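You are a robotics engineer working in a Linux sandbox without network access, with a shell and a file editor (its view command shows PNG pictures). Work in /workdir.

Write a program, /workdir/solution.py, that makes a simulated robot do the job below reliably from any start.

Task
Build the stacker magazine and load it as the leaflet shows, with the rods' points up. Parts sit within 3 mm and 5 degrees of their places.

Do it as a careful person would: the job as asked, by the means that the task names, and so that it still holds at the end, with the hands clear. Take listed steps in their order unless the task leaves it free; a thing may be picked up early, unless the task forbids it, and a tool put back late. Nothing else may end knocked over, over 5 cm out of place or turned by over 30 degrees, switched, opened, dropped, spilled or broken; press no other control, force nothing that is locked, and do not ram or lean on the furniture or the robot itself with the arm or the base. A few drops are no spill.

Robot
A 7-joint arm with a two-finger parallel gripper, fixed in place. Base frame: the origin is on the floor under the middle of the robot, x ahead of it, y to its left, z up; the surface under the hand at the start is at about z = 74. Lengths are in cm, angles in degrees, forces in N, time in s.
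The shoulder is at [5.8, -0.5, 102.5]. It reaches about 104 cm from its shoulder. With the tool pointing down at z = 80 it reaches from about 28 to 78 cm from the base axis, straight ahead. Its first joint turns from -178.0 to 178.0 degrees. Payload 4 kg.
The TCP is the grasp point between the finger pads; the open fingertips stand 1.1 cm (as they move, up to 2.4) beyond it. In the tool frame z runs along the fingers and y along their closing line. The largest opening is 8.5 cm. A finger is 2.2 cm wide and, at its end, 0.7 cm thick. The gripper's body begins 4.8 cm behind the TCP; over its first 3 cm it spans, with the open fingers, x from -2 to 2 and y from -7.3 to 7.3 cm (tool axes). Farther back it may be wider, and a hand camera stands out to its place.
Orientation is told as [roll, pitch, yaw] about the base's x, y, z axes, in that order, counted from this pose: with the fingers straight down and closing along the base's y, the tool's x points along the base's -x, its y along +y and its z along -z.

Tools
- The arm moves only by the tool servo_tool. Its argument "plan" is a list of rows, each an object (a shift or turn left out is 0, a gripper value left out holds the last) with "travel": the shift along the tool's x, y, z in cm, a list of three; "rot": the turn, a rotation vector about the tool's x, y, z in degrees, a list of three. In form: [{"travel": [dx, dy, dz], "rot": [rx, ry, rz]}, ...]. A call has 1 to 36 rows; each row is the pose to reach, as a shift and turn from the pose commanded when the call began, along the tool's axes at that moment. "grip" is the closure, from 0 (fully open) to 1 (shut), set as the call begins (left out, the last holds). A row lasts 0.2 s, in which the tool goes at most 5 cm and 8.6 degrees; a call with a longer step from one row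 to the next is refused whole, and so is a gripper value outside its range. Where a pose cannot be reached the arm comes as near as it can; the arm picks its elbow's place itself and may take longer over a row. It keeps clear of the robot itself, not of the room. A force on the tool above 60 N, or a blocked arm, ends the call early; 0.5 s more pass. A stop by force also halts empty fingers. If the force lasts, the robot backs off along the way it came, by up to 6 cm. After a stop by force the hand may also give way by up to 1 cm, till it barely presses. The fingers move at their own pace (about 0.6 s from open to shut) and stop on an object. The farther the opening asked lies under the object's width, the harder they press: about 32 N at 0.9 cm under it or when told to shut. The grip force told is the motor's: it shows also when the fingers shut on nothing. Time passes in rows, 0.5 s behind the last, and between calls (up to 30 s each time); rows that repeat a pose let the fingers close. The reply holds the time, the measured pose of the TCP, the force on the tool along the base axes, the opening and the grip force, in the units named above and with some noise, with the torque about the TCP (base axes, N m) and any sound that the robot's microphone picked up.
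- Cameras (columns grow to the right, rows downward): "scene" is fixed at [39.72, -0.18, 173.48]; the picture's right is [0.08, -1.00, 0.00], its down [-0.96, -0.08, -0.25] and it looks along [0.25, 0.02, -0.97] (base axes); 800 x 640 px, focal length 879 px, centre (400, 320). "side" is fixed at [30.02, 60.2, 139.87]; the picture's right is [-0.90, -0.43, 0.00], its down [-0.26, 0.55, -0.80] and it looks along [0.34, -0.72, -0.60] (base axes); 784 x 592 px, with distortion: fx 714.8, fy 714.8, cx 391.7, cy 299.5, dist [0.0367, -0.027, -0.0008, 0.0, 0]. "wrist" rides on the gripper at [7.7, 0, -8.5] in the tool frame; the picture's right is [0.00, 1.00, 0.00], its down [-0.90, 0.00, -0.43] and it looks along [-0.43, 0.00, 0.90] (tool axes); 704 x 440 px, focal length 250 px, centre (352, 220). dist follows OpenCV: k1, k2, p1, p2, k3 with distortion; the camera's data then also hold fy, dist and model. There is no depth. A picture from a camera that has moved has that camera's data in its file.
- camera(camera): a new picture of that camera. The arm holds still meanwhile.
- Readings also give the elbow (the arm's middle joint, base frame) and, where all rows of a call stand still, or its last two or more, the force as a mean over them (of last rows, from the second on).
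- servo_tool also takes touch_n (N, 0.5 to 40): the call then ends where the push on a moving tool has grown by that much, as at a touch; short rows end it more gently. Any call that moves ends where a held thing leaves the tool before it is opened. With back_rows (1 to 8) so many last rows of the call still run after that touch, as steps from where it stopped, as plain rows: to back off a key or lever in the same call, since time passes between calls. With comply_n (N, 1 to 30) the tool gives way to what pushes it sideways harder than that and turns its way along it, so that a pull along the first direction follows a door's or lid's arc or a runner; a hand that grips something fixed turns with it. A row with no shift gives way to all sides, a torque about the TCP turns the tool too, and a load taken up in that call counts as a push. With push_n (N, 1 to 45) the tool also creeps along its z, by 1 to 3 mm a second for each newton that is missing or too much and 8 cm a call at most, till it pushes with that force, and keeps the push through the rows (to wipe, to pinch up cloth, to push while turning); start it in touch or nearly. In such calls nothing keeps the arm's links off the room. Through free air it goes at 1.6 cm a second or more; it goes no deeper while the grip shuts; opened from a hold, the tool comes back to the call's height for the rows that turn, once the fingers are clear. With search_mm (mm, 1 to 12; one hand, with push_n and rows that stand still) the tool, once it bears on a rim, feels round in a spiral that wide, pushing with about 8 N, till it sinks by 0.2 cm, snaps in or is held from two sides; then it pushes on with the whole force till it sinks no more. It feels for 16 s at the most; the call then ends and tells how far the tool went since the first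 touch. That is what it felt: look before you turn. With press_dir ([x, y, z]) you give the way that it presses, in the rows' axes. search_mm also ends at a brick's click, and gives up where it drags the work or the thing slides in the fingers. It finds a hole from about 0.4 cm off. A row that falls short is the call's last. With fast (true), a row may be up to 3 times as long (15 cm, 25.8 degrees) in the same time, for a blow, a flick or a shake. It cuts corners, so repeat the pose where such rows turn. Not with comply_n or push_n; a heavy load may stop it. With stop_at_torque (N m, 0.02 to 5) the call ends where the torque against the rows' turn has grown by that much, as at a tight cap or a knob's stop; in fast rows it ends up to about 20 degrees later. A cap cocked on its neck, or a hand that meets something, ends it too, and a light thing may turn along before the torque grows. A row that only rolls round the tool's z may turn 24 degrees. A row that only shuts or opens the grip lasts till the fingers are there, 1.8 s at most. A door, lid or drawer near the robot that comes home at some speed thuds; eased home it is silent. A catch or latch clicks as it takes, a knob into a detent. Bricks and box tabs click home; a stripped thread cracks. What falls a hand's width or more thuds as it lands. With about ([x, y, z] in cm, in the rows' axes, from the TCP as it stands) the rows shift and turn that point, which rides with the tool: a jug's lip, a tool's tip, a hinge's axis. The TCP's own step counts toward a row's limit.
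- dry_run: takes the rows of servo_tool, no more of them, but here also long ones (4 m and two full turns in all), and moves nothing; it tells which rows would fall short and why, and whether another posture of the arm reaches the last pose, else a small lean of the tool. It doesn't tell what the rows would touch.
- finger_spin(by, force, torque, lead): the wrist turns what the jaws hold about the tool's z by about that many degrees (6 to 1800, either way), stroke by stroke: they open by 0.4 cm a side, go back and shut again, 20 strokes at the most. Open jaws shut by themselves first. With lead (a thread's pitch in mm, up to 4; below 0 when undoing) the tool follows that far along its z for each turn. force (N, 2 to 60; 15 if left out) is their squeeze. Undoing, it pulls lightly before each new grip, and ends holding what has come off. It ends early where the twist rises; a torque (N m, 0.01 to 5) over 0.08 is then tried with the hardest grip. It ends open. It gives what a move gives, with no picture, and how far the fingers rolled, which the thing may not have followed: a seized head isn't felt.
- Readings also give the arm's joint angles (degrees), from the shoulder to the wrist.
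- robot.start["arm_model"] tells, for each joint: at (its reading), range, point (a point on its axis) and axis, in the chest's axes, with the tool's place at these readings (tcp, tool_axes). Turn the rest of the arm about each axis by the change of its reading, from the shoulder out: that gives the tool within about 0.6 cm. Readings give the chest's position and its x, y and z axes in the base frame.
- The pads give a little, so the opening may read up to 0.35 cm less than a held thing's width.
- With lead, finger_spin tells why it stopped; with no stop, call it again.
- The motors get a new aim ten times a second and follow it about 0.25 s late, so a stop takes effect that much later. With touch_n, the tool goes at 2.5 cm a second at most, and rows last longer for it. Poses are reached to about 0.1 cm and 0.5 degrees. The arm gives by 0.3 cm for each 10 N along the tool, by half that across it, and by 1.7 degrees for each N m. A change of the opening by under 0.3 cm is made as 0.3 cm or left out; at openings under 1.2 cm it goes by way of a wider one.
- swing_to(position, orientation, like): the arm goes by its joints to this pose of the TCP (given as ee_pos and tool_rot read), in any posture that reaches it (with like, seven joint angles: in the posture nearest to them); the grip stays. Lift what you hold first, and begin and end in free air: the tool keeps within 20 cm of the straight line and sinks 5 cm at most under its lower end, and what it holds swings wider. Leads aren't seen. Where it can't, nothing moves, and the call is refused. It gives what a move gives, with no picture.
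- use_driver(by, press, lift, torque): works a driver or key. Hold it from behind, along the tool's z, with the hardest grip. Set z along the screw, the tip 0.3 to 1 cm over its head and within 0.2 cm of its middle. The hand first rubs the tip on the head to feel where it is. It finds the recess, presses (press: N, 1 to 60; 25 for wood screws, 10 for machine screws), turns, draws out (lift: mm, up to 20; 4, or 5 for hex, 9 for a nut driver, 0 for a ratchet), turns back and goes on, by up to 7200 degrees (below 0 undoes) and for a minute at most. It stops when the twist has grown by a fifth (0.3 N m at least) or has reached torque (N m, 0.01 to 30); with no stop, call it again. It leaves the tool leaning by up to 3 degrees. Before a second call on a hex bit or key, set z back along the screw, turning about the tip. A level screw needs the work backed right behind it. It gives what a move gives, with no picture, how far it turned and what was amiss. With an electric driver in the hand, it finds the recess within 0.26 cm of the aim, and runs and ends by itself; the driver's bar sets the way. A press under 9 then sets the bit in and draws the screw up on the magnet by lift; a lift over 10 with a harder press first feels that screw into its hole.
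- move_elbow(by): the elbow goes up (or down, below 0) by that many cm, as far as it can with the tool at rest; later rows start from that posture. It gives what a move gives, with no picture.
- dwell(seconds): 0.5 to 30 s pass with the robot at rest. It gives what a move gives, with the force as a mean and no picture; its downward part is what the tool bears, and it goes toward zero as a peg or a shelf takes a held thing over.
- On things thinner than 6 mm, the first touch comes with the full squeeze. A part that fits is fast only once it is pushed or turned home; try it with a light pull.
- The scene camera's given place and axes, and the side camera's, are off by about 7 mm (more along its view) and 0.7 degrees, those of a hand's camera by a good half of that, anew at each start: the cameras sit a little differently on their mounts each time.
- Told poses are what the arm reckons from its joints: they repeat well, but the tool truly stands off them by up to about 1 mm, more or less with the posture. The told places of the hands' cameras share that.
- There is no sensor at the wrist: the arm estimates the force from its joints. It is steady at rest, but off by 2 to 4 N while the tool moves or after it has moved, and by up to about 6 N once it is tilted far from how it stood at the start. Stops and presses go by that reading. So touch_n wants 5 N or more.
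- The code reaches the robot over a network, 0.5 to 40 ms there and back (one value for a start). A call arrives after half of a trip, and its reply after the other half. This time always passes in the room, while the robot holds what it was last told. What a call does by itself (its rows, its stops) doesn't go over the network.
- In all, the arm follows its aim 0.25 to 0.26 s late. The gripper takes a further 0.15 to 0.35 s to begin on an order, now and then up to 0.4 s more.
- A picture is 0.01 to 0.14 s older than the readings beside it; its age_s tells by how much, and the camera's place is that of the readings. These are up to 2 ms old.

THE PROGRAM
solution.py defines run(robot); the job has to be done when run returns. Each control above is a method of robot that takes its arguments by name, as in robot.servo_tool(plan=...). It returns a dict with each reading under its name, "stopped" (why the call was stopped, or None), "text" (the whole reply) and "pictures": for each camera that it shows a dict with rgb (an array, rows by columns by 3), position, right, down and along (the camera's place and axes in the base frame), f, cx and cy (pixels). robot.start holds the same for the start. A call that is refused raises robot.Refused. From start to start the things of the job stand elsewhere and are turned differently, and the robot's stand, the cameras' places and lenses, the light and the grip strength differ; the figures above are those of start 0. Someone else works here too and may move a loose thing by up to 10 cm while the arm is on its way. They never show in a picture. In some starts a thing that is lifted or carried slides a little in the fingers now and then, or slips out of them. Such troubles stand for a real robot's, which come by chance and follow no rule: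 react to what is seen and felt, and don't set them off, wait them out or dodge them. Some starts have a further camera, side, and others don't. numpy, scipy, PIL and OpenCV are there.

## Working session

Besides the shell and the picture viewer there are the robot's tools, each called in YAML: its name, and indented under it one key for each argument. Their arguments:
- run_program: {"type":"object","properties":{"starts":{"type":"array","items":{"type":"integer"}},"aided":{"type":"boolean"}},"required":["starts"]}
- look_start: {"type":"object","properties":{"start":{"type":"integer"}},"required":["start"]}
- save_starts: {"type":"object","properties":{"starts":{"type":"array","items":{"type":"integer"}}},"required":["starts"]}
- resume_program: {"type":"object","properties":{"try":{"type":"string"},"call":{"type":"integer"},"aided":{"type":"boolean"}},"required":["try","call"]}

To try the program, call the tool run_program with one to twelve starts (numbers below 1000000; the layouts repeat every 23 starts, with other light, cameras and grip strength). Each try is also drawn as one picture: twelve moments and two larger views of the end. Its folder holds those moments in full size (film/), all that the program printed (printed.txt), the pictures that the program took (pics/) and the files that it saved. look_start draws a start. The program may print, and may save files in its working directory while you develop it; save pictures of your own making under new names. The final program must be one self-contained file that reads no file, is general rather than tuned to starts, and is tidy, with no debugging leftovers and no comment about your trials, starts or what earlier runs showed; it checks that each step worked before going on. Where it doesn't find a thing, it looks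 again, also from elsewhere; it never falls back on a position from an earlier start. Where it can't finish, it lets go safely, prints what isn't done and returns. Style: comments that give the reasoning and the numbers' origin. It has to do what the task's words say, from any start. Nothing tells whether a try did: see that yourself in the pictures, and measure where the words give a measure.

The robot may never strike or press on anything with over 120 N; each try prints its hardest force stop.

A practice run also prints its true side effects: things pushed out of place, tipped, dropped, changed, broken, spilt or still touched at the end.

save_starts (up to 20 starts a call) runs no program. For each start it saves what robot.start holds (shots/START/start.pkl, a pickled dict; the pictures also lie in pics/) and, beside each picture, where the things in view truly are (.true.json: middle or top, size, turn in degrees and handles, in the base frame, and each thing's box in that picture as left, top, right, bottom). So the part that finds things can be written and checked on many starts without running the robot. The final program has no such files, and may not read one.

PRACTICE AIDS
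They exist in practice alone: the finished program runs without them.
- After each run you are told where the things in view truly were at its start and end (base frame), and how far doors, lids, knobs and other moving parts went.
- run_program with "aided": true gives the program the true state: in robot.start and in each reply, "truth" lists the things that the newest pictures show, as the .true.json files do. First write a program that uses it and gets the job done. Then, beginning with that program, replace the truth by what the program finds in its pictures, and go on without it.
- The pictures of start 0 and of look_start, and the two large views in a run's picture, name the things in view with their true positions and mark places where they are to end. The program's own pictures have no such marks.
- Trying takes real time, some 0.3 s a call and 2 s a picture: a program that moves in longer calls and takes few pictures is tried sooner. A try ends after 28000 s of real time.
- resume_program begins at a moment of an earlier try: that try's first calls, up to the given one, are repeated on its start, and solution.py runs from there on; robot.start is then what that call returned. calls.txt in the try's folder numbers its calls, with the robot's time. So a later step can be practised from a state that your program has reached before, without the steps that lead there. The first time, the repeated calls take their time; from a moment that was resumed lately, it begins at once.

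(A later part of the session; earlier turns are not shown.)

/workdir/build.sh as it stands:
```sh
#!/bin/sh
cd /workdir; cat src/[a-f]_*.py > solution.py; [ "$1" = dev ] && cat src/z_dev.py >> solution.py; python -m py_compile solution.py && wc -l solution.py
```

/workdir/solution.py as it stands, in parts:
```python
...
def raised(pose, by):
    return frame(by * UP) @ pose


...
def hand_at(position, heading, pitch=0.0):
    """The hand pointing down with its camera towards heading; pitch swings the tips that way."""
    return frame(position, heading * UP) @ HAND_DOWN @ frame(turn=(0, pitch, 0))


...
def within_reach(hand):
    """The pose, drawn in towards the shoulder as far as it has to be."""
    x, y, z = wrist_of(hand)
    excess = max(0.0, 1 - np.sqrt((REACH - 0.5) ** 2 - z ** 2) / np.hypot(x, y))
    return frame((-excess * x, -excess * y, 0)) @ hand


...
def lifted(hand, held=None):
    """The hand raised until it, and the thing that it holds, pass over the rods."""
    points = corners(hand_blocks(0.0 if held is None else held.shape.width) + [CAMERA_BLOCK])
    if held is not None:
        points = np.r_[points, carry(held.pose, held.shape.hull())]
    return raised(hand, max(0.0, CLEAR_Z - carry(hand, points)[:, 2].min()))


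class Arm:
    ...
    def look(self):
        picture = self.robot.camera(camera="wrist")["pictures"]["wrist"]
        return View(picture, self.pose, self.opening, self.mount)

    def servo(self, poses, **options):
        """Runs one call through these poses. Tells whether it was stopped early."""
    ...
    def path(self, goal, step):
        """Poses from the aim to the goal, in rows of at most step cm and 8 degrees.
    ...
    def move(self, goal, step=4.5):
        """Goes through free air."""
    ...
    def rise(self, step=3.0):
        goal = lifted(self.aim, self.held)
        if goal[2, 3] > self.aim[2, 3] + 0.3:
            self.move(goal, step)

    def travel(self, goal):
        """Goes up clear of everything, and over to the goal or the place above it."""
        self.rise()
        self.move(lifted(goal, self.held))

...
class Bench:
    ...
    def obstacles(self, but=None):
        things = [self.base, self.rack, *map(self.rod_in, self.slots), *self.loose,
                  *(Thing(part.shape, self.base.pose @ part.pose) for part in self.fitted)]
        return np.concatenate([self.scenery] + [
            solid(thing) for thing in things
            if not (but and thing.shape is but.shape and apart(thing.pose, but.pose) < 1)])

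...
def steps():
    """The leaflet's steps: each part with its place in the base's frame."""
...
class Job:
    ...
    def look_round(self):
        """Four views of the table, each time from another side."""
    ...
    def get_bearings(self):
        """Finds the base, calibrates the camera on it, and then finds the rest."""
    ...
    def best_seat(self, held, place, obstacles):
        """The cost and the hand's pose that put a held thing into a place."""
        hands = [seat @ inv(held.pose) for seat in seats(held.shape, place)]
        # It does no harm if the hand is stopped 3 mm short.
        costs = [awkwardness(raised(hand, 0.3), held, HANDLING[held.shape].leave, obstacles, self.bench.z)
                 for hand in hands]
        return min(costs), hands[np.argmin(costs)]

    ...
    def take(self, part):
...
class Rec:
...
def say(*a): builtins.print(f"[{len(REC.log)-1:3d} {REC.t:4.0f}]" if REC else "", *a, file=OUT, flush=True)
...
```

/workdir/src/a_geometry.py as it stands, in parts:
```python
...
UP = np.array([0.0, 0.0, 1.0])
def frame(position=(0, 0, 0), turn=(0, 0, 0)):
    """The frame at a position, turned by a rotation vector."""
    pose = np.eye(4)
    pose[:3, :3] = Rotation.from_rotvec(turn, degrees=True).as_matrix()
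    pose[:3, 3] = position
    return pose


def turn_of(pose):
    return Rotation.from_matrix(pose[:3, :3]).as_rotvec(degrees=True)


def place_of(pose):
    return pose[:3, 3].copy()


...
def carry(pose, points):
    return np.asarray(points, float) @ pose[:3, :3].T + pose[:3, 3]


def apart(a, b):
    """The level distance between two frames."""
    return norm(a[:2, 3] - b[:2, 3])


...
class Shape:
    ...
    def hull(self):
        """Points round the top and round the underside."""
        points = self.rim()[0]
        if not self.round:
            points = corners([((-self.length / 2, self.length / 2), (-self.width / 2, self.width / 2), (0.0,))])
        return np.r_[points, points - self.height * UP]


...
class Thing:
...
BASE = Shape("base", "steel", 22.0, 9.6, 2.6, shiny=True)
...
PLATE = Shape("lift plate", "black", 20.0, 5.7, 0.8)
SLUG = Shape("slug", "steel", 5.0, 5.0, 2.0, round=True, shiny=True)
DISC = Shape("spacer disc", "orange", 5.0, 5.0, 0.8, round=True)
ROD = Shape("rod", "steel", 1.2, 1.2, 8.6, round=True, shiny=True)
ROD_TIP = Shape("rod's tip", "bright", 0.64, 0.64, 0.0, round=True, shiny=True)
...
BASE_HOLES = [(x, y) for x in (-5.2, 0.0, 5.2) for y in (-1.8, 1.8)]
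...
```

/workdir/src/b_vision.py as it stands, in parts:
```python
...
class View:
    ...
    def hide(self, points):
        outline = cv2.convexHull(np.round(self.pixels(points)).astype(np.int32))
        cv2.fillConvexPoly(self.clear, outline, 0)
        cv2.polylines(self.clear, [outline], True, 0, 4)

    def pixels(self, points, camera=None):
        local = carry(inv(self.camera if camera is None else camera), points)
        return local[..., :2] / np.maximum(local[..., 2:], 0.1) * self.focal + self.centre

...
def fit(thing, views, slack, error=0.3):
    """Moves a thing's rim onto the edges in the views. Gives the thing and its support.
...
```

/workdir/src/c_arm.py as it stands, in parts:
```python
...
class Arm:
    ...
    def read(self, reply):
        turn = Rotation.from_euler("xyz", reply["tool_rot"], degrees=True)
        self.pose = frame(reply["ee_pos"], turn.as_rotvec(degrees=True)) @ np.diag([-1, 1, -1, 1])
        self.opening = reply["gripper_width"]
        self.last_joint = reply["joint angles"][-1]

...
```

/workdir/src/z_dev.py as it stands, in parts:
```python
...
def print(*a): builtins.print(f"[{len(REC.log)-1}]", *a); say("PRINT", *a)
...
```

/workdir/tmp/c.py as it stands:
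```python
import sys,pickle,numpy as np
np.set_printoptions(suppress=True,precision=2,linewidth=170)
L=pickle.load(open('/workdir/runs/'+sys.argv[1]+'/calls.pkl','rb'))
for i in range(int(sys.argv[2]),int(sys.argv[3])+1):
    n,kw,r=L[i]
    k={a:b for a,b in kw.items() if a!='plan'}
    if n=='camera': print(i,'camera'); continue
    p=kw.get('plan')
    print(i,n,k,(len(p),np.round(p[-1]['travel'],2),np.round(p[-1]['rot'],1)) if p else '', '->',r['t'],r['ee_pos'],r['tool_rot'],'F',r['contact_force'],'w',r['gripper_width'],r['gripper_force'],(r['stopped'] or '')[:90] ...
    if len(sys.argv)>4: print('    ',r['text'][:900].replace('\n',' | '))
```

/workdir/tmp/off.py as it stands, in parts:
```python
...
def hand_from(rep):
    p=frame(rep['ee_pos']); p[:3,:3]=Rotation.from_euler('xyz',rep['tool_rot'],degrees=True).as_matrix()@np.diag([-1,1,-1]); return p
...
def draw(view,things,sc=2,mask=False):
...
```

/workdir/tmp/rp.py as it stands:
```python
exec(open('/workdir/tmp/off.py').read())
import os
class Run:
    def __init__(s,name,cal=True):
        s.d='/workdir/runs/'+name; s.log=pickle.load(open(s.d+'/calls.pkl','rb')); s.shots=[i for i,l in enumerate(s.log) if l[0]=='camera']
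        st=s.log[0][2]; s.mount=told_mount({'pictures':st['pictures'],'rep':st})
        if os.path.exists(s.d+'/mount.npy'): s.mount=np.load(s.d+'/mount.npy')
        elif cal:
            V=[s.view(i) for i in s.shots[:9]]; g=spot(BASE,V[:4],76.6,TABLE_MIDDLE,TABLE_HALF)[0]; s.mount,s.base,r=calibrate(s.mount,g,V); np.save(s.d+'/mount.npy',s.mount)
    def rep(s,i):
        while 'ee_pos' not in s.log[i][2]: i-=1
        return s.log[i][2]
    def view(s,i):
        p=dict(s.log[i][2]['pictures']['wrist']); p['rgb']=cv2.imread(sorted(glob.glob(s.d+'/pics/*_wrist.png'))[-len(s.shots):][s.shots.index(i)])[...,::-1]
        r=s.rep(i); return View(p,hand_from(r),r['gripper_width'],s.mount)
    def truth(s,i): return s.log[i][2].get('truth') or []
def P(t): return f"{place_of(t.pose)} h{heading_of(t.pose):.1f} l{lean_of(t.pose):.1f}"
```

```bash
cd /workdir && python tmp/c.py 010_start3 102 106 t | cut -c1-700; python - <<'E'
import pickle,glob,numpy as np
exec(open('/workdir/tmp/off.py').read())
# how often is the measured end pose far from the commanded one, in calls without stop?
for f in sorted(glob.glob('/workdir/runs/0[01][09]_start*/calls.pkl')):
    L=pickle.load(open(f,'rb')); prev=L[0][2]; out=[]
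    for i,(n,kw,r) in enumerate(L[1:],1):
        if n!='servo_tool': continue
        p=kw['plan'][-1]; g=hand_from(prev)@frame(p['travel'],p['rot']); e=inv(g)@hand_from(r)
        if not r['stopped'] and 'push_n' not in kw and (norm(e[:3,3])>0.3 or norm(turn_of(e))>0.8): out.append((i,len(kw['plan']),round(r['t']-prev['t'],1),round(norm(e[:3,3]),2),round(norm(turn_of(e)),1)))
        prev=r
    print(f.split('/')[-2],len(L),out)
E
```

```text
102 servo_tool {'grip': 0.7176470588235294} (1, array([ 0., -0.,  0.]), array([ 0., -0., -0.])) -> 170.6 [72.79, 5.2, 82.18] [1.5, -0.6, 179.7] F [-0.6, 0.4, -0.5] w 2.42 0.1 
     t: 170.6 | ee_pos: [72.79, 5.2, 82.18] | tool_rot: [1.5, -0.6, 179.7] | contact_force: [-0.6, 0.4, -0.5] | mean force: [-0.56, 0.28, -0.37] | torque: [-0.16, -0.1, -0.11] | gripper_width: 2.42 | gripper_force: 0.1 | joint angles: [3.5, 62.5, -4.6, 44.1, 5.8, 74.4, -7.6] | elbow: [43.31, 1.81, 122.0] | joints allow a turn about the tool's z of: [180.0, -200.0] | chest position: [-0.0, 0.02, 102.48] | chest axes: [[1.0, 0.0, 0.0], [0.0, 1.0, 0.0], [0.0, 0.0, 1.0]]
103 servo_tool {} (2, array([-0.05,  0.13, -4.82]), array([ 0., -0., -0.])) -> 172.4 [72.74, 6.14, 86.35] [0.4, -0.5, -179.8] F [-0.7, -0.7, -1.3] w 2.42 0.1 
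     t: 172.4 | ee_pos: [72.74, 6.14, 86.35] | tool_rot: [0.4, -0.5, -179.8] | contact_force: [-0.7, -0.7, -1.3] | torque: [0.22, -0.06, -0.05] | gripper_width: 2.42 | gripper_force: 0.1 | joint angles: [3.7, 60.3, -5.2, 41.1, 5.0, 79.2, -7.1] | elbow: [42.49, 1.79, 123.39] | joints allow a turn about the tool's z of: [180.0, -190.0] | chest position: [-0.0, 0.02, 102.48] | chest axes: [[1.0, 0.0, 0.0], [0.0, 1.0, 0.0], [0.0, 0.0, 1.0]]
104 servo_tool {'grip': 0.6941176470588235} (1, array([-0.,  0.,  0.]), array([ 0., -0.,  0.])) -> 173.6 [72.74, 6.14, 86.35] [0.4, -0.5, -179.8] F [-0.7, -0.7, -1.3] w 2.69 0.0 
     t: 173.6 | ee_pos: [72.74, 6.14, 86.35] | tool_rot: [0.4, -0.5, -179.8] | contact_force: [-0.7, -0.7, -1.3] | mean force: [-0.68, -0.71, -1.34] | torque: [0.22, -0.06, -0.05] | gripper_width: 2.69 | gripper_force: 0.0 | joint angles: [3.7, 60.3, -5.2, 41.1, 5.0, 79.2, -7.1] | elbow: [42.49, 1.79, 123.39] | joints allow a turn about the tool's z of: [180.0, -190.0] | chest position: [-0.0, 0.02, 102.48] | chest axes: [[1.0, 0.0, 0.0], [0.0, 1.0, 0.0], [0.0, 0.0, 1.0]]
105 servo_tool {} (1, array([-0.01,  0.  , -0.65]), array([ 0., -0.,  0.])) -> 174.3 [72.69, 6.14, 87.0] [0.4, -0.5, -179.8] F [0.2, -0.3, -2.5] w 2.69 0.1 
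     t: 174.3 | ee_pos: [72.69, 6.14, 87.0] | tool_rot: [0.4, -0.5, -179.8] | contact_force: [0.2, -0.3, -2.5] | torque: [-0.1, 0.12, 0.0] | gripper_width: 2.69 | gripper_force: 0.1 | joint angles: [3.7, 60.0, -5.2, 40.6, 5.0, 80.1, -7.0] | elbow: [42.29, 1.79, 123.6] | joints allow a turn about the tool's z of: [180.0, -190.0] | chest position: [-0.0, 0.02, 102.48] | chest axes: [[1.0, 0.0, 0.0], [0.0, 1.0, 0.0], [0.0, 0.0, 1.0]]
106 servo_tool {} (8, array([-10.74, -29.81, -13.12]), array([ 0.4, 25.5,  0.3])) -> 176.4 [61.96, 35.87, 99.96] [0.2, 25.0, 179.9] F [1.2, -0.4, 0.3] w 2.69 0.0 
     t: 176.4 | ee_pos: [61.96, 35.87, 99.96] | tool_rot: [0.2, 25.0, 179.9] | contact_force: [1.2, -0.4, 0.3] | torque: [0.22, 0.31, -0.17] | gripper_width: 2.69 | gripper_force: 0.0 | joint angles: [41.7, 37.4, 3.4, 67.2, 16.4, 57.0, -46.2] | elbow: [25.49, 16.6, 135.9] | joints allow a turn about the tool's z of: [170.0, -240.0] | chest position: [0.01, 0.02, 102.48] | chest axes: [[1.0, 0.0001, -0.0001], [-0.0001, 1.0, 0.0], [0.0001, 0.0, 1.0]]
009_start0 254 [(215, 22, 5.0, np.float64(0.31), np.float64(0.3))]
009_start1 26 []
009_start2 314 [(154, 3, 1.1, np.float64(0.31), np.float64(0.1)), (177, 2, 0.9, np.float64(0.83), np.float64(1.0))]
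010_start1 490 [(68, 12, 2.9, np.float64(0.3), np.float64(0.1)), (219, 5, 1.6, np.float64(0.27), np.float64(0.8)), (305, 6, 2.4, np.float64(0.31), np.float64(0.1)), (402, 16, 4.2, np.float64(0.3), np.float64(0.5))]
010_start10 189 [(7, 5, 2.3, np.float64(0.31), np.float64(0.3)), (63, 3, 1.1, np.float64(0.32), np.float64(0.2)), (86, 12, 2.9, np.float64(0.42), np.float64(0.1)), (88, 2, 0.9, np.float64(0.36), np.float64(0.0)), (121, 2, 1.0, np.float64(0.62), np.float64(0.5))]
010_start11 429 [(37, 12, 2.9, np.float64(0.3), np.float64(0.1)), (39, 2, 1.7, np.float64(0.33), np.float64(0.0)), (117, 12, 2.9, np.float64(0.32), np.float64(0.1)), (341, 13, 3.8, np.float64(0.31), np.float64(0.4))]
010_start15 188 [(37, 12, 2.9, np.float64(0.3), np.float64(0.1)), (139, 5, 2.4, np.float64(0.32), np.float64(0.3))]
010_start21 206 [(9, 8, 4.0, np.float64(0.31), np.float64(0.1))]
010_start3 198 [(36, 12, 2.9, np.float64(0.36), np.float64(0.0)), (103, 2, 1.8, np.float64(1.15), np.float64(1.2))]
```

```bash
cd /workdir && python tmp/c.py 009_start2 172 178 | cut -c1-260; echo; python tmp/c.py 010_start10 116 122| cut -c1-260; echo;  python tmp/c.py 010_start10 83 89| cut -c1-260; grep -h "feel_for_hole" runs/0*/log.txt | cut -c1-150; grep -c insert runs/0*/log.txt
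```

```text
172 servo_tool {'push_n': 10.0, 'search_mm': 5.0, 'press_dir': [-0.0034906514152237313, 0.0017453177327606353, 0.9999923845803572]} (3, array([-0.,  0.,  0.]), array([ 0.,  0., -0.])) -> 261.6 [54.8, 6.16, 86.24] [0.1, 0.1, -90.2] F [-1.6, 1.4, 8.6] w 4.96 36.
173 servo_tool {'touch_n': 8.0} (25, array([-0.01, -0.01,  6.22]), array([ 0.,  0., -0.])) -> 264.7 [54.77, 6.85, 83.52] [0.3, 0.5, -89.6] F [-1.1, 2.6, 1.3] w 4.96 36.5 stopped in row 13: the force on the tool changed by as much as was asked; the commanded po
174 servo_tool {'push_n': 10.0, 'search_mm': 5.0, 'press_dir': [-0.008726535498373933, -0.0052357644619607695, 0.9999482158335473]} (3, array([0., 0., 0.]), array([-0.,  0.,  0.])) -> 284.0 [54.52, 7.49, 81.56] [0.1, 0.5, -87.2] F [-4.9, -2.5, 10.4] w 4.96 37.
175 servo_tool {'touch_n': 8.0} (7, array([-0.01, -0.  ,  1.54]), array([-0.,  0., -0.])) -> 285.2 [54.56, 7.45, 81.57] [0.0, 0.4, -87.2] F [-1.5, -2.6, 2.0] w 4.96 36.8 stopped in row 3: the force on the tool changed by as much as was asked; the commanded pos
176 servo_tool {'push_n': 10.0, 'search_mm': 5.0, 'press_dir': [-0.0069812602979615525, -4.336808689942018e-19, 0.9999756307053949]} (3, array([-0.,  0.,  0.]), array([ 0.,  0., -0.])) -> 302.3 [54.68, 6.85, 81.59] [1.3, 0.8, -83.6] F [3.4, 7.9, 6.4] w 4.96 37
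177 servo_tool {} (2, array([ 0.08,  0.13, -5.8 ]), array([-0.,  0., -0.])) -> 303.2 [54.42, 6.34, 86.79] [0.5, 0.3, -84.0] F [1.6, -0.6, 0.7] w 4.96 36.5 
178 servo_tool {} (13, array([-1.97, 11.16,  0.11]), array([ 0.2, -1.4, 96.3])) -> 306.4 [65.79, 5.5, 86.79] [0.3, -0.6, 179.7] F [0.2, 0.2, 0.3] w 4.96 36.7 

116 servo_tool {} (1, array([0.03, 0.01, 0.01]), array([ 0. , -0.1, -0. ])) -> 172.2 [62.58, 15.17, 92.0] [0.2, 10.1, -165.0] F [1.6, 0.0, 0.6] w 1.2 32.3 
117 servo_tool {'touch_n': 8.0} (15, array([-1.23, -0.02,  7.01]), array([ 0., -0., -0.])) -> 175.7 [62.65, 15.16, 84.88] [0.2, 10.1, -165.0] F [-0.5, -0.1, 0.7] w 1.2 32.9 
118 servo_tool {'touch_n': 8.0} (12, array([-0.48, -0.  ,  2.76]), array([-0., -0.,  0.])) -> 177.7 [62.55, 15.22, 83.83] [0.2, 10.1, -165.0] F [-0.1, 0.0, 1.2] w 1.2 32.5 stopped in row 7: the force on the tool changed by as much as was asked; the commanded p
119 servo_tool {'push_n': 10.0, 'search_mm': 5.0, 'press_dir': [-0.17536672609198709, -0.003436557418469991, 0.9844971820441578]} (3, array([0., 0., 0.]), array([-0., -0.,  0.])) -> 195.8 [62.36, 14.99, 82.28] [-0.2, 10.6, -163.0] F [1.1, 1.6, 6.8] w 1.2 33.2 
120 servo_tool {'grip': 0.7176470588235294} (1, array([0., 0., 0.]), array([0., 0., 0.])) -> 197.3 [62.37, 14.98, 82.27] [-0.2, 10.6, -163.0] F [0.8, -0.1, 0.8] w 2.37 0.0 
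121 servo_tool {} (2, array([ 0.9 , -0.02, -4.78]), array([ 0., -0.,  0.])) -> 198.3 [62.15, 14.8, 86.58] [-0.2, 10.1, -163.0] F [1.0, -2.2, 1.0] w 2.37 0.1 
122 camera

83 camera
84 servo_tool {} (1, array([-0.04,  0.05, -0.02]), array([-0.1,  0. ,  0.1])) -> 127.0 [66.22, 9.88, 91.89] [-0.2, 10.0, -150.1] F [-0.2, 0.6, 0.3] w 1.17 32.7 
85 servo_tool {'touch_n': 8.0} (15, array([-1.26, -0.02,  7.  ]), array([-0.1,  0. ,  0. ])) -> 130.7 [66.1, 9.87, 84.77] [-0.2, 10.0, -150.1] F [-0.5, 0.6, 0.5] w 1.17 32.7 
86 servo_tool {'touch_n': 8.0} (12, array([-0.49, -0.  ,  2.76]), array([-0.,  0.,  0.])) -> 133.6 [66.2, 9.91, 82.37] [-0.1, 10.0, -150.1] F [-0.8, -0.1, 7.6] w 1.17 32.7 
87 servo_tool {'grip': 0.7176470588235294} (1, array([ 0.,  0., -0.]), array([-0.,  0.,  0.])) -> 135.2 [66.2, 9.9, 82.37] [-0.2, 10.0, -150.1] F [0.5, 0.0, 3.0] w 2.37 0.0 
88 servo_tool {} (2, array([ 0.9 ,  0.01, -5.04]), array([-0.,  0., -0.])) -> 136.1 [66.12, 9.92, 87.15] [-0.2, 10.0, -150.1] F [0.9, 0.8, 1.7] w 2.37 0.1 
89 camera
[239  390] feel_for_hole  -> None ['the tool went since the first touch: [0.14, -0.19, 0.0]']
[246  417] feel_for_hole  -> None ['the tool went since the first touch: [0.35, -0.06, 0.0]']
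[253  443] feel_for_hole  -> None ['the tool went since the first touch: [0.37, 0.09, 0.0]']
[283  513] feel_for_hole  -> None ['the tool went since the first touch: [-0.07, -0.53, -0.01]']
[290  540] feel_for_hole  -> None ['the tool went since the first touch: [0.17, 0.11, -0.01]']
[297  566] feel_for_hole  -> None ['the tool went since the first touch: [0.18, -0.08, 0.0]']
[327  633] feel_for_hole  -> None ['the tool went since the first touch: [0.24, -0.34, -0.04]']
[334  659] feel_for_hole  -> None ['the tool went since the first touch: [0.41, -0.02, 0.0]']
[341  686] feel_for_hole  -> None ['the tool went since the first touch: [0.29, -0.06, 0.0]']
[371  756] feel_for_hole  -> None ['the tool went since the first touch: [-0.07, -0.5, -0.02]']
[378  783] feel_for_hole  -> None ['the tool went since the first touch: [0.47, 0.03, 0.01]']
[385  809] feel_for_hole  -> None ['the tool went since the first touch: [0.32, -0.04, 0.0]']
[415  878] feel_for_hole  -> None ['the tool went since the first touch: [-0.34, -0.08, 0.02]']
[422  904] feel_for_hole  -> None ['the tool went since the first touch: [-0.18, -0.21, 0.05]']
[429  930] feel_for_hole  -> None ['the tool went since the first touch: [0.28, -0.08, 0.0]']
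[459  999] feel_for_hole  -> None ['the tool went since the first touch: [-0.21, -0.12, 0.01]']
[466 1026] feel_for_hole  -> None ['the tool went since the first touch: [0.26, -0.01, -0.01]']
[473 1052] feel_for_hole  -> None ['the tool went since the first touch: [-0.11, -0.22, 0.02]']
[119  196] feel_for_hole  -> None ['the tool went since the first touch: [-0.21, -0.23, -0.02]']
[178  297] feel_for_hole  -> None ['the tool went since the first touch: [0.39, 0.05, -0.02]']
[185  323] feel_for_hole  -> None ['the tool went since the first touch: [0.01, -0.18, -0.01]']
[192  350] feel_for_hole  -> None ['the tool went since the first touch: [0.46, 0.01, -0.03]']
[222  418] feel_for_hole  -> None ['the tool went since the first touch: [0.42, -0.12, -0.03]']
[229  444] feel_for_hole  -> None ['the tool went since the first touch: [0.42, -0.12, -0.03]']
[236  471] feel_for_hole  -> None ['the tool went since the first touch: [0.18, 0.06, -0.02]']
[266  541] feel_for_hole  -> None ['the tool went since the first touch: [0.03, -0.18, -0.02]']
[273  567] feel_for_hole  -> None ['the tool went since the first touch: [0.34, 0.01, -0.02]']
[280  594] feel_for_hole  -> None ['the tool went since the first touch: [0.39, 0.1, -0.02]']
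[310  661] feel_for_hole  -> None ['the tool went since the first touch: [-0.01, -0.17, -0.02]']
[317  688] feel_for_hole  -> None ['the tool went since the first touch: [0.44, 0.02, -0.02]']
[324  714] feel_for_hole  -> None ['the tool went since the first touch: [0.27, 0.16, -0.03]']
[354  781] feel_for_hole  -> None ['the tool went since the first touch: [0.49, 0.07, -0.03]']
[361  808] feel_for_hole  -> None ['the tool went since the first touch: [0.52, -0.03, -0.01]']
[368  834] feel_for_hole  -> None ['the tool went since the first touch: [-0.02, -0.29, -0.02]']
[398  902] feel_for_hole  -> None ['the tool went since the first touch: [0.02, -0.15, -0.02]']
[405  928] feel_for_hole  -> None ['the tool went since the first touch: [0.35, -0.09, -0.03]']
[412  955] feel_for_hole  -> None ['the tool went since the first touch: [-0.16, -0.17, -0.01]']
[101  169] feel_for_hole  -> None ['the tool went since the first touch: [-0.06, 0.19, -0.04]']
runs/010_start1/log.txt:27
runs/010_start10/log.txt:4
runs/010_start11/log.txt:26
runs/010_start15/log.txt:5
runs/010_start21/log.txt:7
runs/010_start3/log.txt:8
```

```bash
cd /workdir && python - <<'E'
import pickle,glob,collections,re
C=collections.Counter()
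for f in sorted(glob.glob('/workdir/runs/0*_start*/calls.pkl')):
    for n,kw,r in pickle.load(open(f,'rb')):
        if r.get('stopped'): C[re.sub(r'\d+','N',r['stopped'])]+=1
        for l in r.get('text','').split('\n'):
            if 'sound' in l or 'heard' in l: C[re.sub(r'[\d.]+','N',l)]+=1
for k,v in C.items(): print(v,k)
E
python tmp/c.py 010_start10 28 32 | cut -c1-220; python tmp/c.py 010_start10 31 31 t | tail -1;  python tmp/c.py 010_start10 61 65 | cut -c1-220; python tmp/c.py 010_start15 77 81 | cut -c1-220; cat tmp/t_pl.py
```

```text
91 stopped in row N: the force on the tool changed by as much as was asked; the commanded pose now lies on the row's line, as far along as the tool got
1 stopped in row N: it sank and bears again, or is held from two sides; the commanded pose is now the measured one
3 stopped in row N: the held thing left the tool; the commanded pose is now the measured one
28 servo_tool {'touch_n': 8.0} (11, array([-0.88, -0.01,  5.01]), array([-0.,  0.,  0.])) -> 46.4 [65.44, 35.56, 81.96] [0.0, 9.9, 166.4] F [-0.4, -1.8, 0.6] w 2.61 0.1 
29 servo_tool {'grip': 1.0} (1, array([0., 0., 0.]), array([-0., -0., -0.])) -> 47.5 [65.43, 35.57, 82.09] [0.0, 10.0, 166.4] F [0.0, -1.6, 0.8] w 1.2 32.9 
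30 servo_tool {} (3, array([ 0.52,  0.  , -2.95]), array([-0., -0., -0.])) -> 48.6 [65.46, 35.6, 85.03] [0.0, 9.9, 166.4] F [1.4, 1.1, 0.9] w 1.2 33.1 
31 servo_tool {} (3, array([ 1.21,  0.  , -6.88]), array([-0.,  0., -0.])) -> 49.8 [65.41, 35.57, 91.97] [0.0, 9.9, 166.4] F [0.2, 0.7, -0.4] w 0.0 26.4 stopped in row 3: the held thing left the tool; the commanded pose 
32 servo_tool {'grip': 0.6941176470588235} (1, array([ 0., -0.,  0.]), array([0., 0., 0.])) -> 51.1 [65.41, 35.58, 91.98] [0.0, 9.9, 166.4] F [0.0, 0.8, 0.0] w 2.61 0.0 
     t: 49.8 | ee_pos: [65.41, 35.57, 91.97] | tool_rot: [0.0, 9.9, 166.4] | contact_force: [0.2, 0.7, -0.4] | torque: [0.0, -0.02, 0.11] | gripper_width: 0.0 | gripper_force: 26.4 | joint angles: [32.1, 55.1, -6.1, 42.7, 12.8, 76.1, -51.3] | elbow: [35.49, 17.91, 126.61] | joints allow a turn about the tool's z of: [140.0, -240.0] | chest position: [-0.01, -0.01, 102.48] | chest axes: [[1.0, 0.0, 0.0], [0.0, 1.0, 0.0], [0.0, 0.0, 1.0]] | stopped in row 3: the held thing left the tool; the commanded pose is now the measured one
61 servo_tool {'touch_n': 8.0} (11, array([-0.88, -0.01,  5.02]), array([-0., -0.,  0.])) -> 93.1 [70.21, 27.68, 82.1] [0.0, 10.3, -163.7] F [0.0, -0.1, 0.4] w 2.67 0.1 
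62 servo_tool {'grip': 1.0} (1, array([0., 0., 0.]), array([ 0., -0.,  0.])) -> 94.2 [70.22, 27.67, 82.03] [0.0, 10.0, -163.7] F [1.2, -1.5, 1.6] w 1.2 32.9 
63 servo_tool {} (3, array([ 0.52,  0.  , -2.95]), array([ 0., -0., -0.])) -> 95.3 [70.29, 27.69, 85.34] [-0.1, 10.2, -163.7] F [-0.1, 1.5, 6.4] w 0.75 32.9 
64 servo_tool {} (3, array([ 1.2 , -0.  , -6.74]), array([-0.,  0., -0.])) -> 96.4 [70.27, 27.67, 90.24] [0.0, 10.0, -163.7] F [0.0, -0.4, 2.9] w 0.0 26.4 stopped in row 3: the held thing left the tool; the commanded pos
65 servo_tool {'grip': 0.6941176470588235} (1, array([-0., -0.,  0.]), array([-0., -0., -0.])) -> 97.7 [70.28, 27.66, 90.25] [0.0, 10.0, -163.7] F [0.1, -0.4, 2.9] w 2.61 0.3 
77 servo_tool {'touch_n': 8.0} (11, array([-0.01, -0.01,  5.21]), array([-0.1, -0.1, -0. ])) -> 123.5 [58.85, 27.37, 81.81] [-0.3, 0.2, -93.0] F [0.4, -0.2, -0.1] w 2.68 0.1 
78 servo_tool {'grip': 1.0} (1, array([-0.,  0.,  0.]), array([0., 0., 0.])) -> 124.7 [58.86, 27.37, 81.82] [-0.3, 0.2, -93.0] F [0.6, -0.1, 0.0] w 1.2 23.8 
79 servo_tool {} (3, array([-0.,  0., -3.]), array([0., 0., 0.])) -> 125.8 [58.87, 27.37, 84.83] [-0.1, 0.1, -93.0] F [1.3, -1.7, -0.6] w 1.2 0.0 
80 servo_tool {} (3, array([ 0.  , -0.  , -7.01]), array([ 0.,  0., -0.])) -> 126.8 [58.79, 27.45, 89.3] [0.1, -0.1, -93.0] F [1.9, 0.1, -0.5] w 0.0 19.3 stopped in row 3: the held thing left the tool; the commanded pose
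81 servo_tool {'grip': 0.6941176470588235} (1, array([ 0., -0., -0.]), array([-0.,  0.,  0.])) -> 128.0 [58.8, 27.45, 89.31] [0.1, -0.1, -93.0] F [1.8, 0.4, -0.6] w 2.6 0.1 
exec(open('tmp/off.py').read())
ims=[]
for n in sys.argv[1:]:
    L=pickle.load(open(f'runs/008_start{n}/log.pkl','rb')); V=views_of(L)
    b=Bench(); base=b.search(BASE,V)[0]; m,b.base,r=calibrate(told_mount(L[0]),base,V); b.take_stock(V)
    th=[t for t in b.loose if t.shape is PLATE][0]; print(n,place_of(th.pose),heading_of(th.pose),turn_of(frame(turn=-heading_of(th.pose)*UP)@th.pose))
    ob=b.obstacles(but=th)
    for c,g in grips(PLATE):
        h=th.pose@g
        if c<1.9 and abs(twist_of(h))<100: print(round(c,2),round(lean_of(g)),place_of(g),[round(clearance(h,w,ob),2) for w in(7,5.7)],round(carry(h,corners(hand_blocks(5.7)))[:,2].min(),2))
    im=np.zeros((600,500,3),'u1')
    for p in ob: cv2.circle(im,(int(250-(p[1]-3)*5),int(600-(p[0]-20)*6*5/6)),1,(255,255,255) if p[2]>75.1 else (0,120,255),-1)
    for p in solid(th): cv2.circle(im,(int(250-(p[1]-3)*5),int(600-(p[0]-20)*5)),0,(0,255,0),-1)
    ims.append(im[150:])
cv2.imwrite('tmp/a.png',np.hstack(ims))
```

```bash
cd /workdir && cat > tmp/t_seat.py <<'E'
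exec(open('tmp/rp.py').read())
import re
SH={s.name:s for s in (ROD,PLATE,SLUG,DISC)}
def vec(s): return np.array([float(x) for x in s.split()])
def cases(name):
    R=Run(name); base=None
    for l in open(R.d+'/log.txt'):
        m=re.match(r'\[ *(\d+) +\d+\] refresh base@\[(.*?)\]h(-?\d+)',l)
        if m: lastbase=(int(m[1]),frame(vec(m[2]),float(m[3])*UP))
        m=re.match(r'\[ *(\d+) +\d+\] is_seated (.*?)@\[(.*?)\].*-> (\w+)',l)
        if m:
            b,_=fit(Thing(BASE,lastbase[1]),[R.view(lastbase[0])],(.01,.01,0,0,0,1),0.2)
            yield R,int(m[1]),b,Thing(SH[m[2]],frame(vec(m[3]))),m[4]
if __name__=='__main__':
  for name in sys.argv[1:]:
    out=[]
    for R,i,b,part,res in cases(name):
        v=R.view(i); place=b.pose@part.pose
        shape=ROD_TIP if part.shape is ROD else part.shape
        slack=(0.3,0.3,0,0,0,0) if shape is ROD_TIP else (0.3,0.3,0.5,0,0,0)
        f0,s0=fit(Thing(shape,place),[v],slack,0.25)
        if shape is not ROD_TIP:
            for x,y in BASE_HOLES:
                h=ROD.hull(); h[:,2]=np.maximum(h[:,2],part.pose[2,3]-6.8)
                v.hide(carry(b.pose@frame((x,y,6.8)),h))
        f,s=fit(Thing(shape,place),[v],slack,0.25)
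        out.append(f"{part.shape.name[:4]} {s0:.2f}"+(f">{s:.2f} d{apart(f.pose,place):.2f} z{f.pose[2,3]-place[2,3]:.2f}" if shape is not ROD_TIP else f" d{apart(f.pose,place):.2f}"))
    print(name,' | '.join(out))
E
ls runs/009_start0; python tmp/t_seat.py 010_start1 010_start11 010_start21 010_start15 010_start10 010_start3
```

```text
calls.pkl
calls.txt
film
film.png
pics
printed.txt
solution.py
010_start1 rod 0.52 d0.08 | rod 0.98 d0.03 | rod 1.00 d0.02 | rod 1.00 d0.03 | rod 1.00 d0.06 | rod 1.00 d0.04 | lift 0.52>1.00 d0.02 z-0.08 | lift 0.68>1.00 d0.10 z-0.08 | slug 0.42>0.76 d0.13 z0.05
010_start11 rod 0.77 d0.09 | rod 0.92 d0.03 | rod 0.89 d0.01 | rod 1.00 d0.04 | rod 1.00 d0.05 | rod 1.00 d0.03 | lift 0.53>1.00 d0.08 z-0.14 | slug 0.46>0.60 d0.05 z0.11
010_start21 rod 0.97 d0.03 | rod 0.91 d0.10 | rod 0.59 d0.01 | rod 1.00 d0.04 | rod 1.00 d0.08 | rod 1.00 d0.13 | lift 0.43>1.00 d0.06 z-0.13
010_start15 rod 1.00 d0.05 | rod 0.89 d0.10 | rod 0.71 d0.04 | rod 1.00 d0.13 | rod 1.00 d0.12
010_start10 rod 0.92 d0.11 | rod 0.81 d0.04 | rod 0.88 d0.04 | rod 0.96 d0.31
010_start3 rod 1.00 d0.08 | rod 0.85 d0.07 | rod 0.81 d0.07 | rod 0.61 d0.04
```

```bash
cd /workdir && cat > tmp/t2.py <<'E'
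exec(open('tmp/t_seat.py').read().split("if __name__")[0])
ims=[]
for name,ks in (('010_start1',(0,8)),('010_start11',(0,7)),('010_start21',(2,)),('010_start10',(3,))):
    for k,(R,i,b,part,res) in enumerate(cases(name)):
        if k not in ks: continue
        v=R.view(i); place=b.pose@part.pose; shape=ROD_TIP if part.shape is ROD else part.shape
        im=draw(v,[Thing(shape,place)] if shape is not ROD_TIP else [],sc=3); u=(v.pixels(place_of(place))*3).astype(int)
        ims.append(cv2.getRectSubPix(im,(420,420),(float(u[0]),float(u[1]))))
cv2.imwrite('tmp/a.png',np.vstack([np.hstack(ims[:3]),np.hstack(ims[3:6])]))
E
python tmp/t2.py
```

```text
(no output)
```

View /workdir/tmp/a.png

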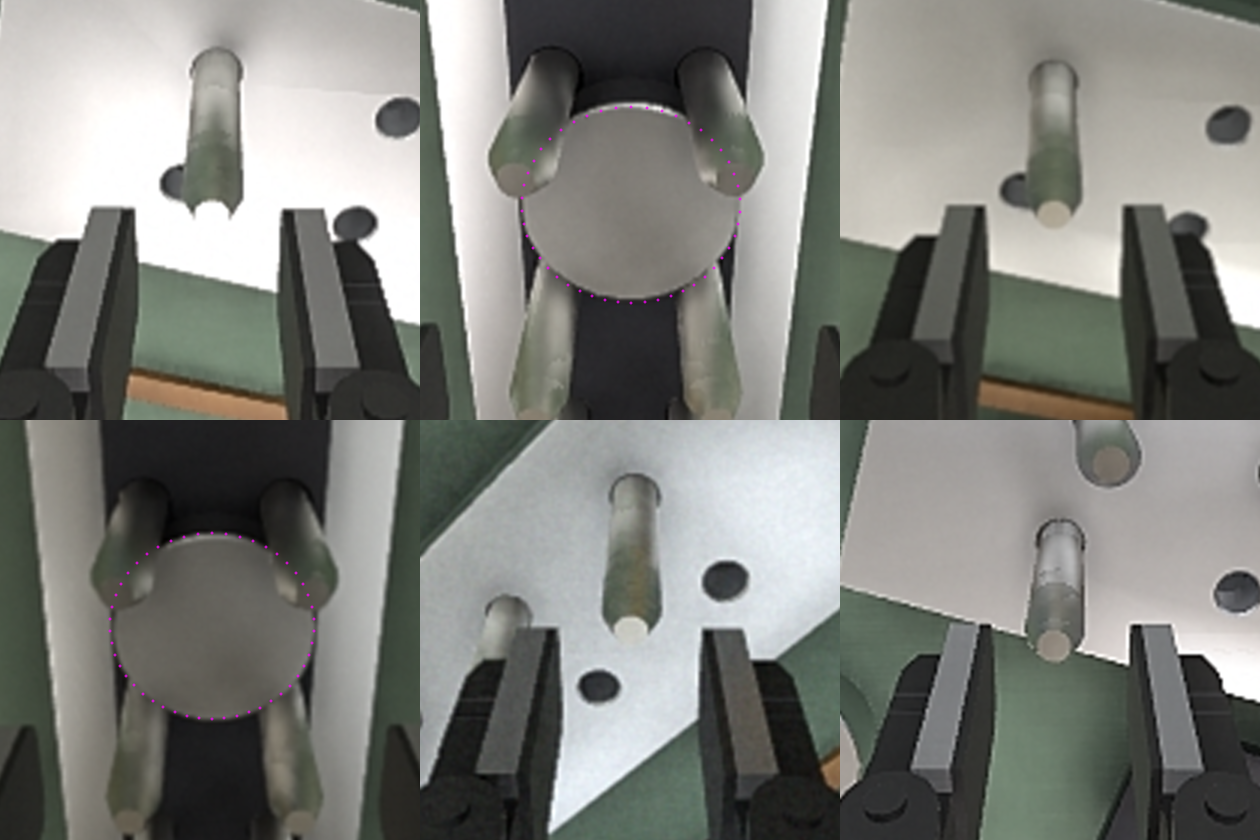

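```bash
cd /workdir && cat > tmp/exp_drop.py <<'E'
def run(robot):
    global REC
    REC = Rec(robot); job = Job(REC); arm, bench = job.arm, job.bench
    rng = np.random.default_rng(int(robot.start["joint angles"][0] * 100) % 1000)
    try:
        job.get_bearings()
        parts = list(steps())
        for k, part in enumerate(parts[:6] + parts[7:8] + parts[9:10]):
            try: job.take(part)
            except Mishap as m:
                print(m); continue
            if k != 0: arm.rise()
            else: arm.move(raised(arm.aim, 1.5))
            goal = lifted(job.best_seat(arm.held, bench.base.pose @ part.pose, bench.obstacles())[1], arm.held)
            if k < 2: poses = arm.path(raised(arm.aim, 3), 1.0)
            else:
                poses = arm.path(goal, 4.5); n = int(rng.uniform(0.1, 0.7) * len(poses))
                if n: arm.servo(poses[:n])
                poses = poses[n:n + 4]
            w = arm.held.shape.width; arm.held = None
            at = place_of(arm.aim)
            arm.servo(poses, grip=1 - (w + 1) / 8.5)
            REC.dwell(seconds=3)
            say("dropped", part.shape.name, at, REC.log[-2][2]["text"][-200:].replace("\n", "|"))
        views = job.look_round()
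        seen = {}
        for n, kw, r in REC.log[-12:]:
            for t in (r.get("truth") or []) if n == "camera" else []: seen[tuple(t["centre"])] = t
        for t in seen.values():
            if "guide" in t["name"]:
                say(t)
                arm.travel(within_reach(hand_at(np.array(t["centre"][:2] + [88.0]), -t["yaw"] * 0 + rng.uniform(-60, 60)))); arm.look()
    except Exception: print(traceback.format_exc())
    pickle.dump(REC.log, open("calls.pkl", "wb"))
E
cat > tmp/mkexp.sh <<'E'
#!/bin/sh
cd /workdir; ./build.sh dev; cat $1 >> solution.py; python -m py_compile solution.py
E
chmod +x tmp/mkexp.sh; tmp/mkexp.sh tmp/exp_drop.py
```

```text
1136 solution.py
```

run_program:
  starts: [2,5,13]
  aided: true

```text
start 2: the program ran to its end; ended at 189 s after 122 calls; force stops 0; side effects: none; picture: runs/011_start2/film.png
truly, at the start (base frame, cm): guide rod middle [59.0, 36.0, 78.9], turned -122.0 degrees; guide rod middle [56.6, 32.1, 78.9], turned -122.0 degrees; guide rod middle [54.1, 28.2, 78.9], turned -122.0 degrees; guide rod middle [63.1, 33.5, 78.9], turned -122.0 degrees; guide rod middle [60.6, 29.6, 78.9], turned -122.0 degrees; guide rod middle [58.2, 25.7, 78.9], turned -122.0 degrees; lift plate middle [41.0, 6.9, 75.6], turned -97.0 degrees; sawn slug middle [40.4, -11.7, 75.0], turned 46.0 degrees; sawn slug middle [51.7, -12.5, 75.0], turned -56.0 degrees; spacer disc middle [63.1, -5.9, 75.6], turned -97.0 degrees; sawn slug middle [38.9, -24.3, 75.0], turned -172.0 degrees; sawn slug middle [57.8, -28.6, 75.0], turned -119.0 degrees; spacer disc middle [62.1, -14.2, 75.6], turned -97.0 degrees; rod block middle [58.6, 30.8, 75.5], turned -122.0 degrees; magazine base middle [54.5, 10.0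, 75.3], turned -90.0 degrees
truly, at the end (base frame, cm):

start 5: the program ran to its end; ended at 198 s after 133 calls; force stops 0; side effects: mg low0 on the floor; picture: runs/011_start5/film.png
truly, at the start (base frame, cm): guide rod middle [48.1, 39.6, 78.9], turned -98.0 degrees; guide rod middle [47.5, 35.0, 78.9], turned -98.0 degrees; guide rod middle [46.9, 30.5, 78.9], turned -98.0 degrees; guide rod middle [52.9, 38.9, 78.9], turned -98.0 degrees; guide rod middle [52.2, 34.4, 78.9], turned -98.0 degrees; guide rod middle [51.6, 29.8, 78.9], turned -98.0 degrees; lift plate middle [46.0, 10.7, 75.6], turned -79.0 degrees; sawn slug middle [46.4, -7.3, 75.0], turned -175.0 degrees; sawn slug middle [52.5, -31.2, 75.0], turned 10.0 degrees; spacer disc middle [65.5, -11.3, 75.6], turned -94.0 degrees; sawn slug middle [56.3, -8.7, 75.0], turned -163.0 degrees; sawn slug middle [49.4, -19.3, 75.0], turned 62.0 degrees; spacer disc middle [65.0, -19.6, 75.6], turned -94.0 degrees; rod block middle [49.9, 34.7, 75.5], turned -98.0 degrees; magazine base middle [59.5, 10.0, 75.3], turned -90.0 degrees
truly, at the end (base frame, cm): guide rod middle [52.6, 25.3, 74.6], turned 149.0 degrees; guide rod middle [47.5, 35.1, 78.9], turned -88.0 degrees; guide rod middle [46.9, 30.5, 78.9], turned -98.0 degrees; guide rod middle [59.7, 24.3, 74.6], turned -93.0 degrees; guide rod middle [49.6, 24.1, 74.6], turned 140.0 degrees; guide rod middle [59.7, 11.9, 77.2], turned -156.0 degrees; lift plate middle [45.8, 10.9, 75.6], turned -80.0 degrees; sawn slug middle [107.4, -221.9, 2.5], turned 88.0 degrees; sawn slug middle [52.5, -31.2, 75.0], turned 10.0 degrees; spacer disc middle [63.5, -4.3, 74.4], turned 43.0 degrees; sawn slug middle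 [56.3, -8.7, 75.0], turned -163.0 degrees; sawn slug middle [49.4, -19.3, 75.0], turned 62.0 degrees; spacer disc middle [65.0, -19.6, 75.6], turned -94.0 degrees; magazine base middle [59.5, 10.0, 75.3], turned -90.0 degrees; plate rest middle [46.0, 10.7, 74.6], turned -79.0 degrees; leaflet middle [86.2, 8.4, 87.3], turned -71.0 degrees

start 13: the program ran to its end; ended at 195 s after 134 calls; force stops 0; side effects: none; picture: runs/011_start13/film.png
truly, at the start (base frame, cm): guide rod middle [61.0, 37.6, 78.9], turned -129.0 degrees; guide rod middle [58.2, 34.0, 78.9], turned -129.0 degrees; guide rod middle [55.3, 30.4, 78.9], turned -129.0 degrees; guide rod middle [64.8, 34.6, 78.9], turned -129.0 degrees; guide rod middle [61.9, 31.0, 78.9], turned -129.0 degrees; guide rod middle [59.0, 27.4, 78.9], turned -129.0 degrees; lift plate middle [44.1, 6.2, 75.6], turned -86.0 degrees; sawn slug middle [72.6, -21.4, 75.0], turned 165.0 degrees; sawn slug middle [38.5, -9.2, 75.0], turned 130.0 degrees; spacer disc middle [62.5, -6.4, 75.6], turned -82.0 degrees; sawn slug middle [54.1, -10.0, 75.0], turned 151.0 degrees; sawn slug middle [74.0, -9.9, 75.0], turned 93.0 degrees; spacer disc middle [63.7, -14.7, 75.6], turned -82.0 degrees; rod block middle [60.0, 32.5, 75.5], turned -129.0 degrees
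truly, at the end (base frame, cm): guide rod middle [59.8, 14.7, 77.2], turned 14.0 degrees; guide rod middle [64.4, 2.2, 77.2], turned 9.0 degrees; guide rod middle [55.3, 30.4, 78.9], turned -131.0 degrees; guide rod middle [47.8, 19.0, 74.6], turned 15.0 degrees; guide rod middle [46.4, 15.1, 74.6], turned 61.0 degrees; guide rod middle [59.0, 27.4, 78.9], turned -102.0 degrees; lift plate middle [44.0, 6.2, 75.6], turned -87.0 degrees; sawn slug middle [72.6, -21.4, 75.0], turned 165.0 degrees; sawn slug middle [50.8, 6.4, 75.0], turned -24.0 degrees; spacer disc middle [61.1, 6.6, 77.6], turned -33.0 degrees; sawn slug middle [54.1, -10.0, 75.0], turned 151.0 degrees; sawn slug middle [74.0, -9.9, 75.0], turned 93.0 degrees; spacer disc middle [63.7, -14.7, 75.6], turned -82.0 degrees; rod block middle [60.0, 32.5, 75.5], turned -129.0 degrees; magazine base middle [59.5, 10.0, 75.3], turned -90.0 degrees; plate rest middle [44.1, 6.2, 74.6], turned -86.0 degrees
```

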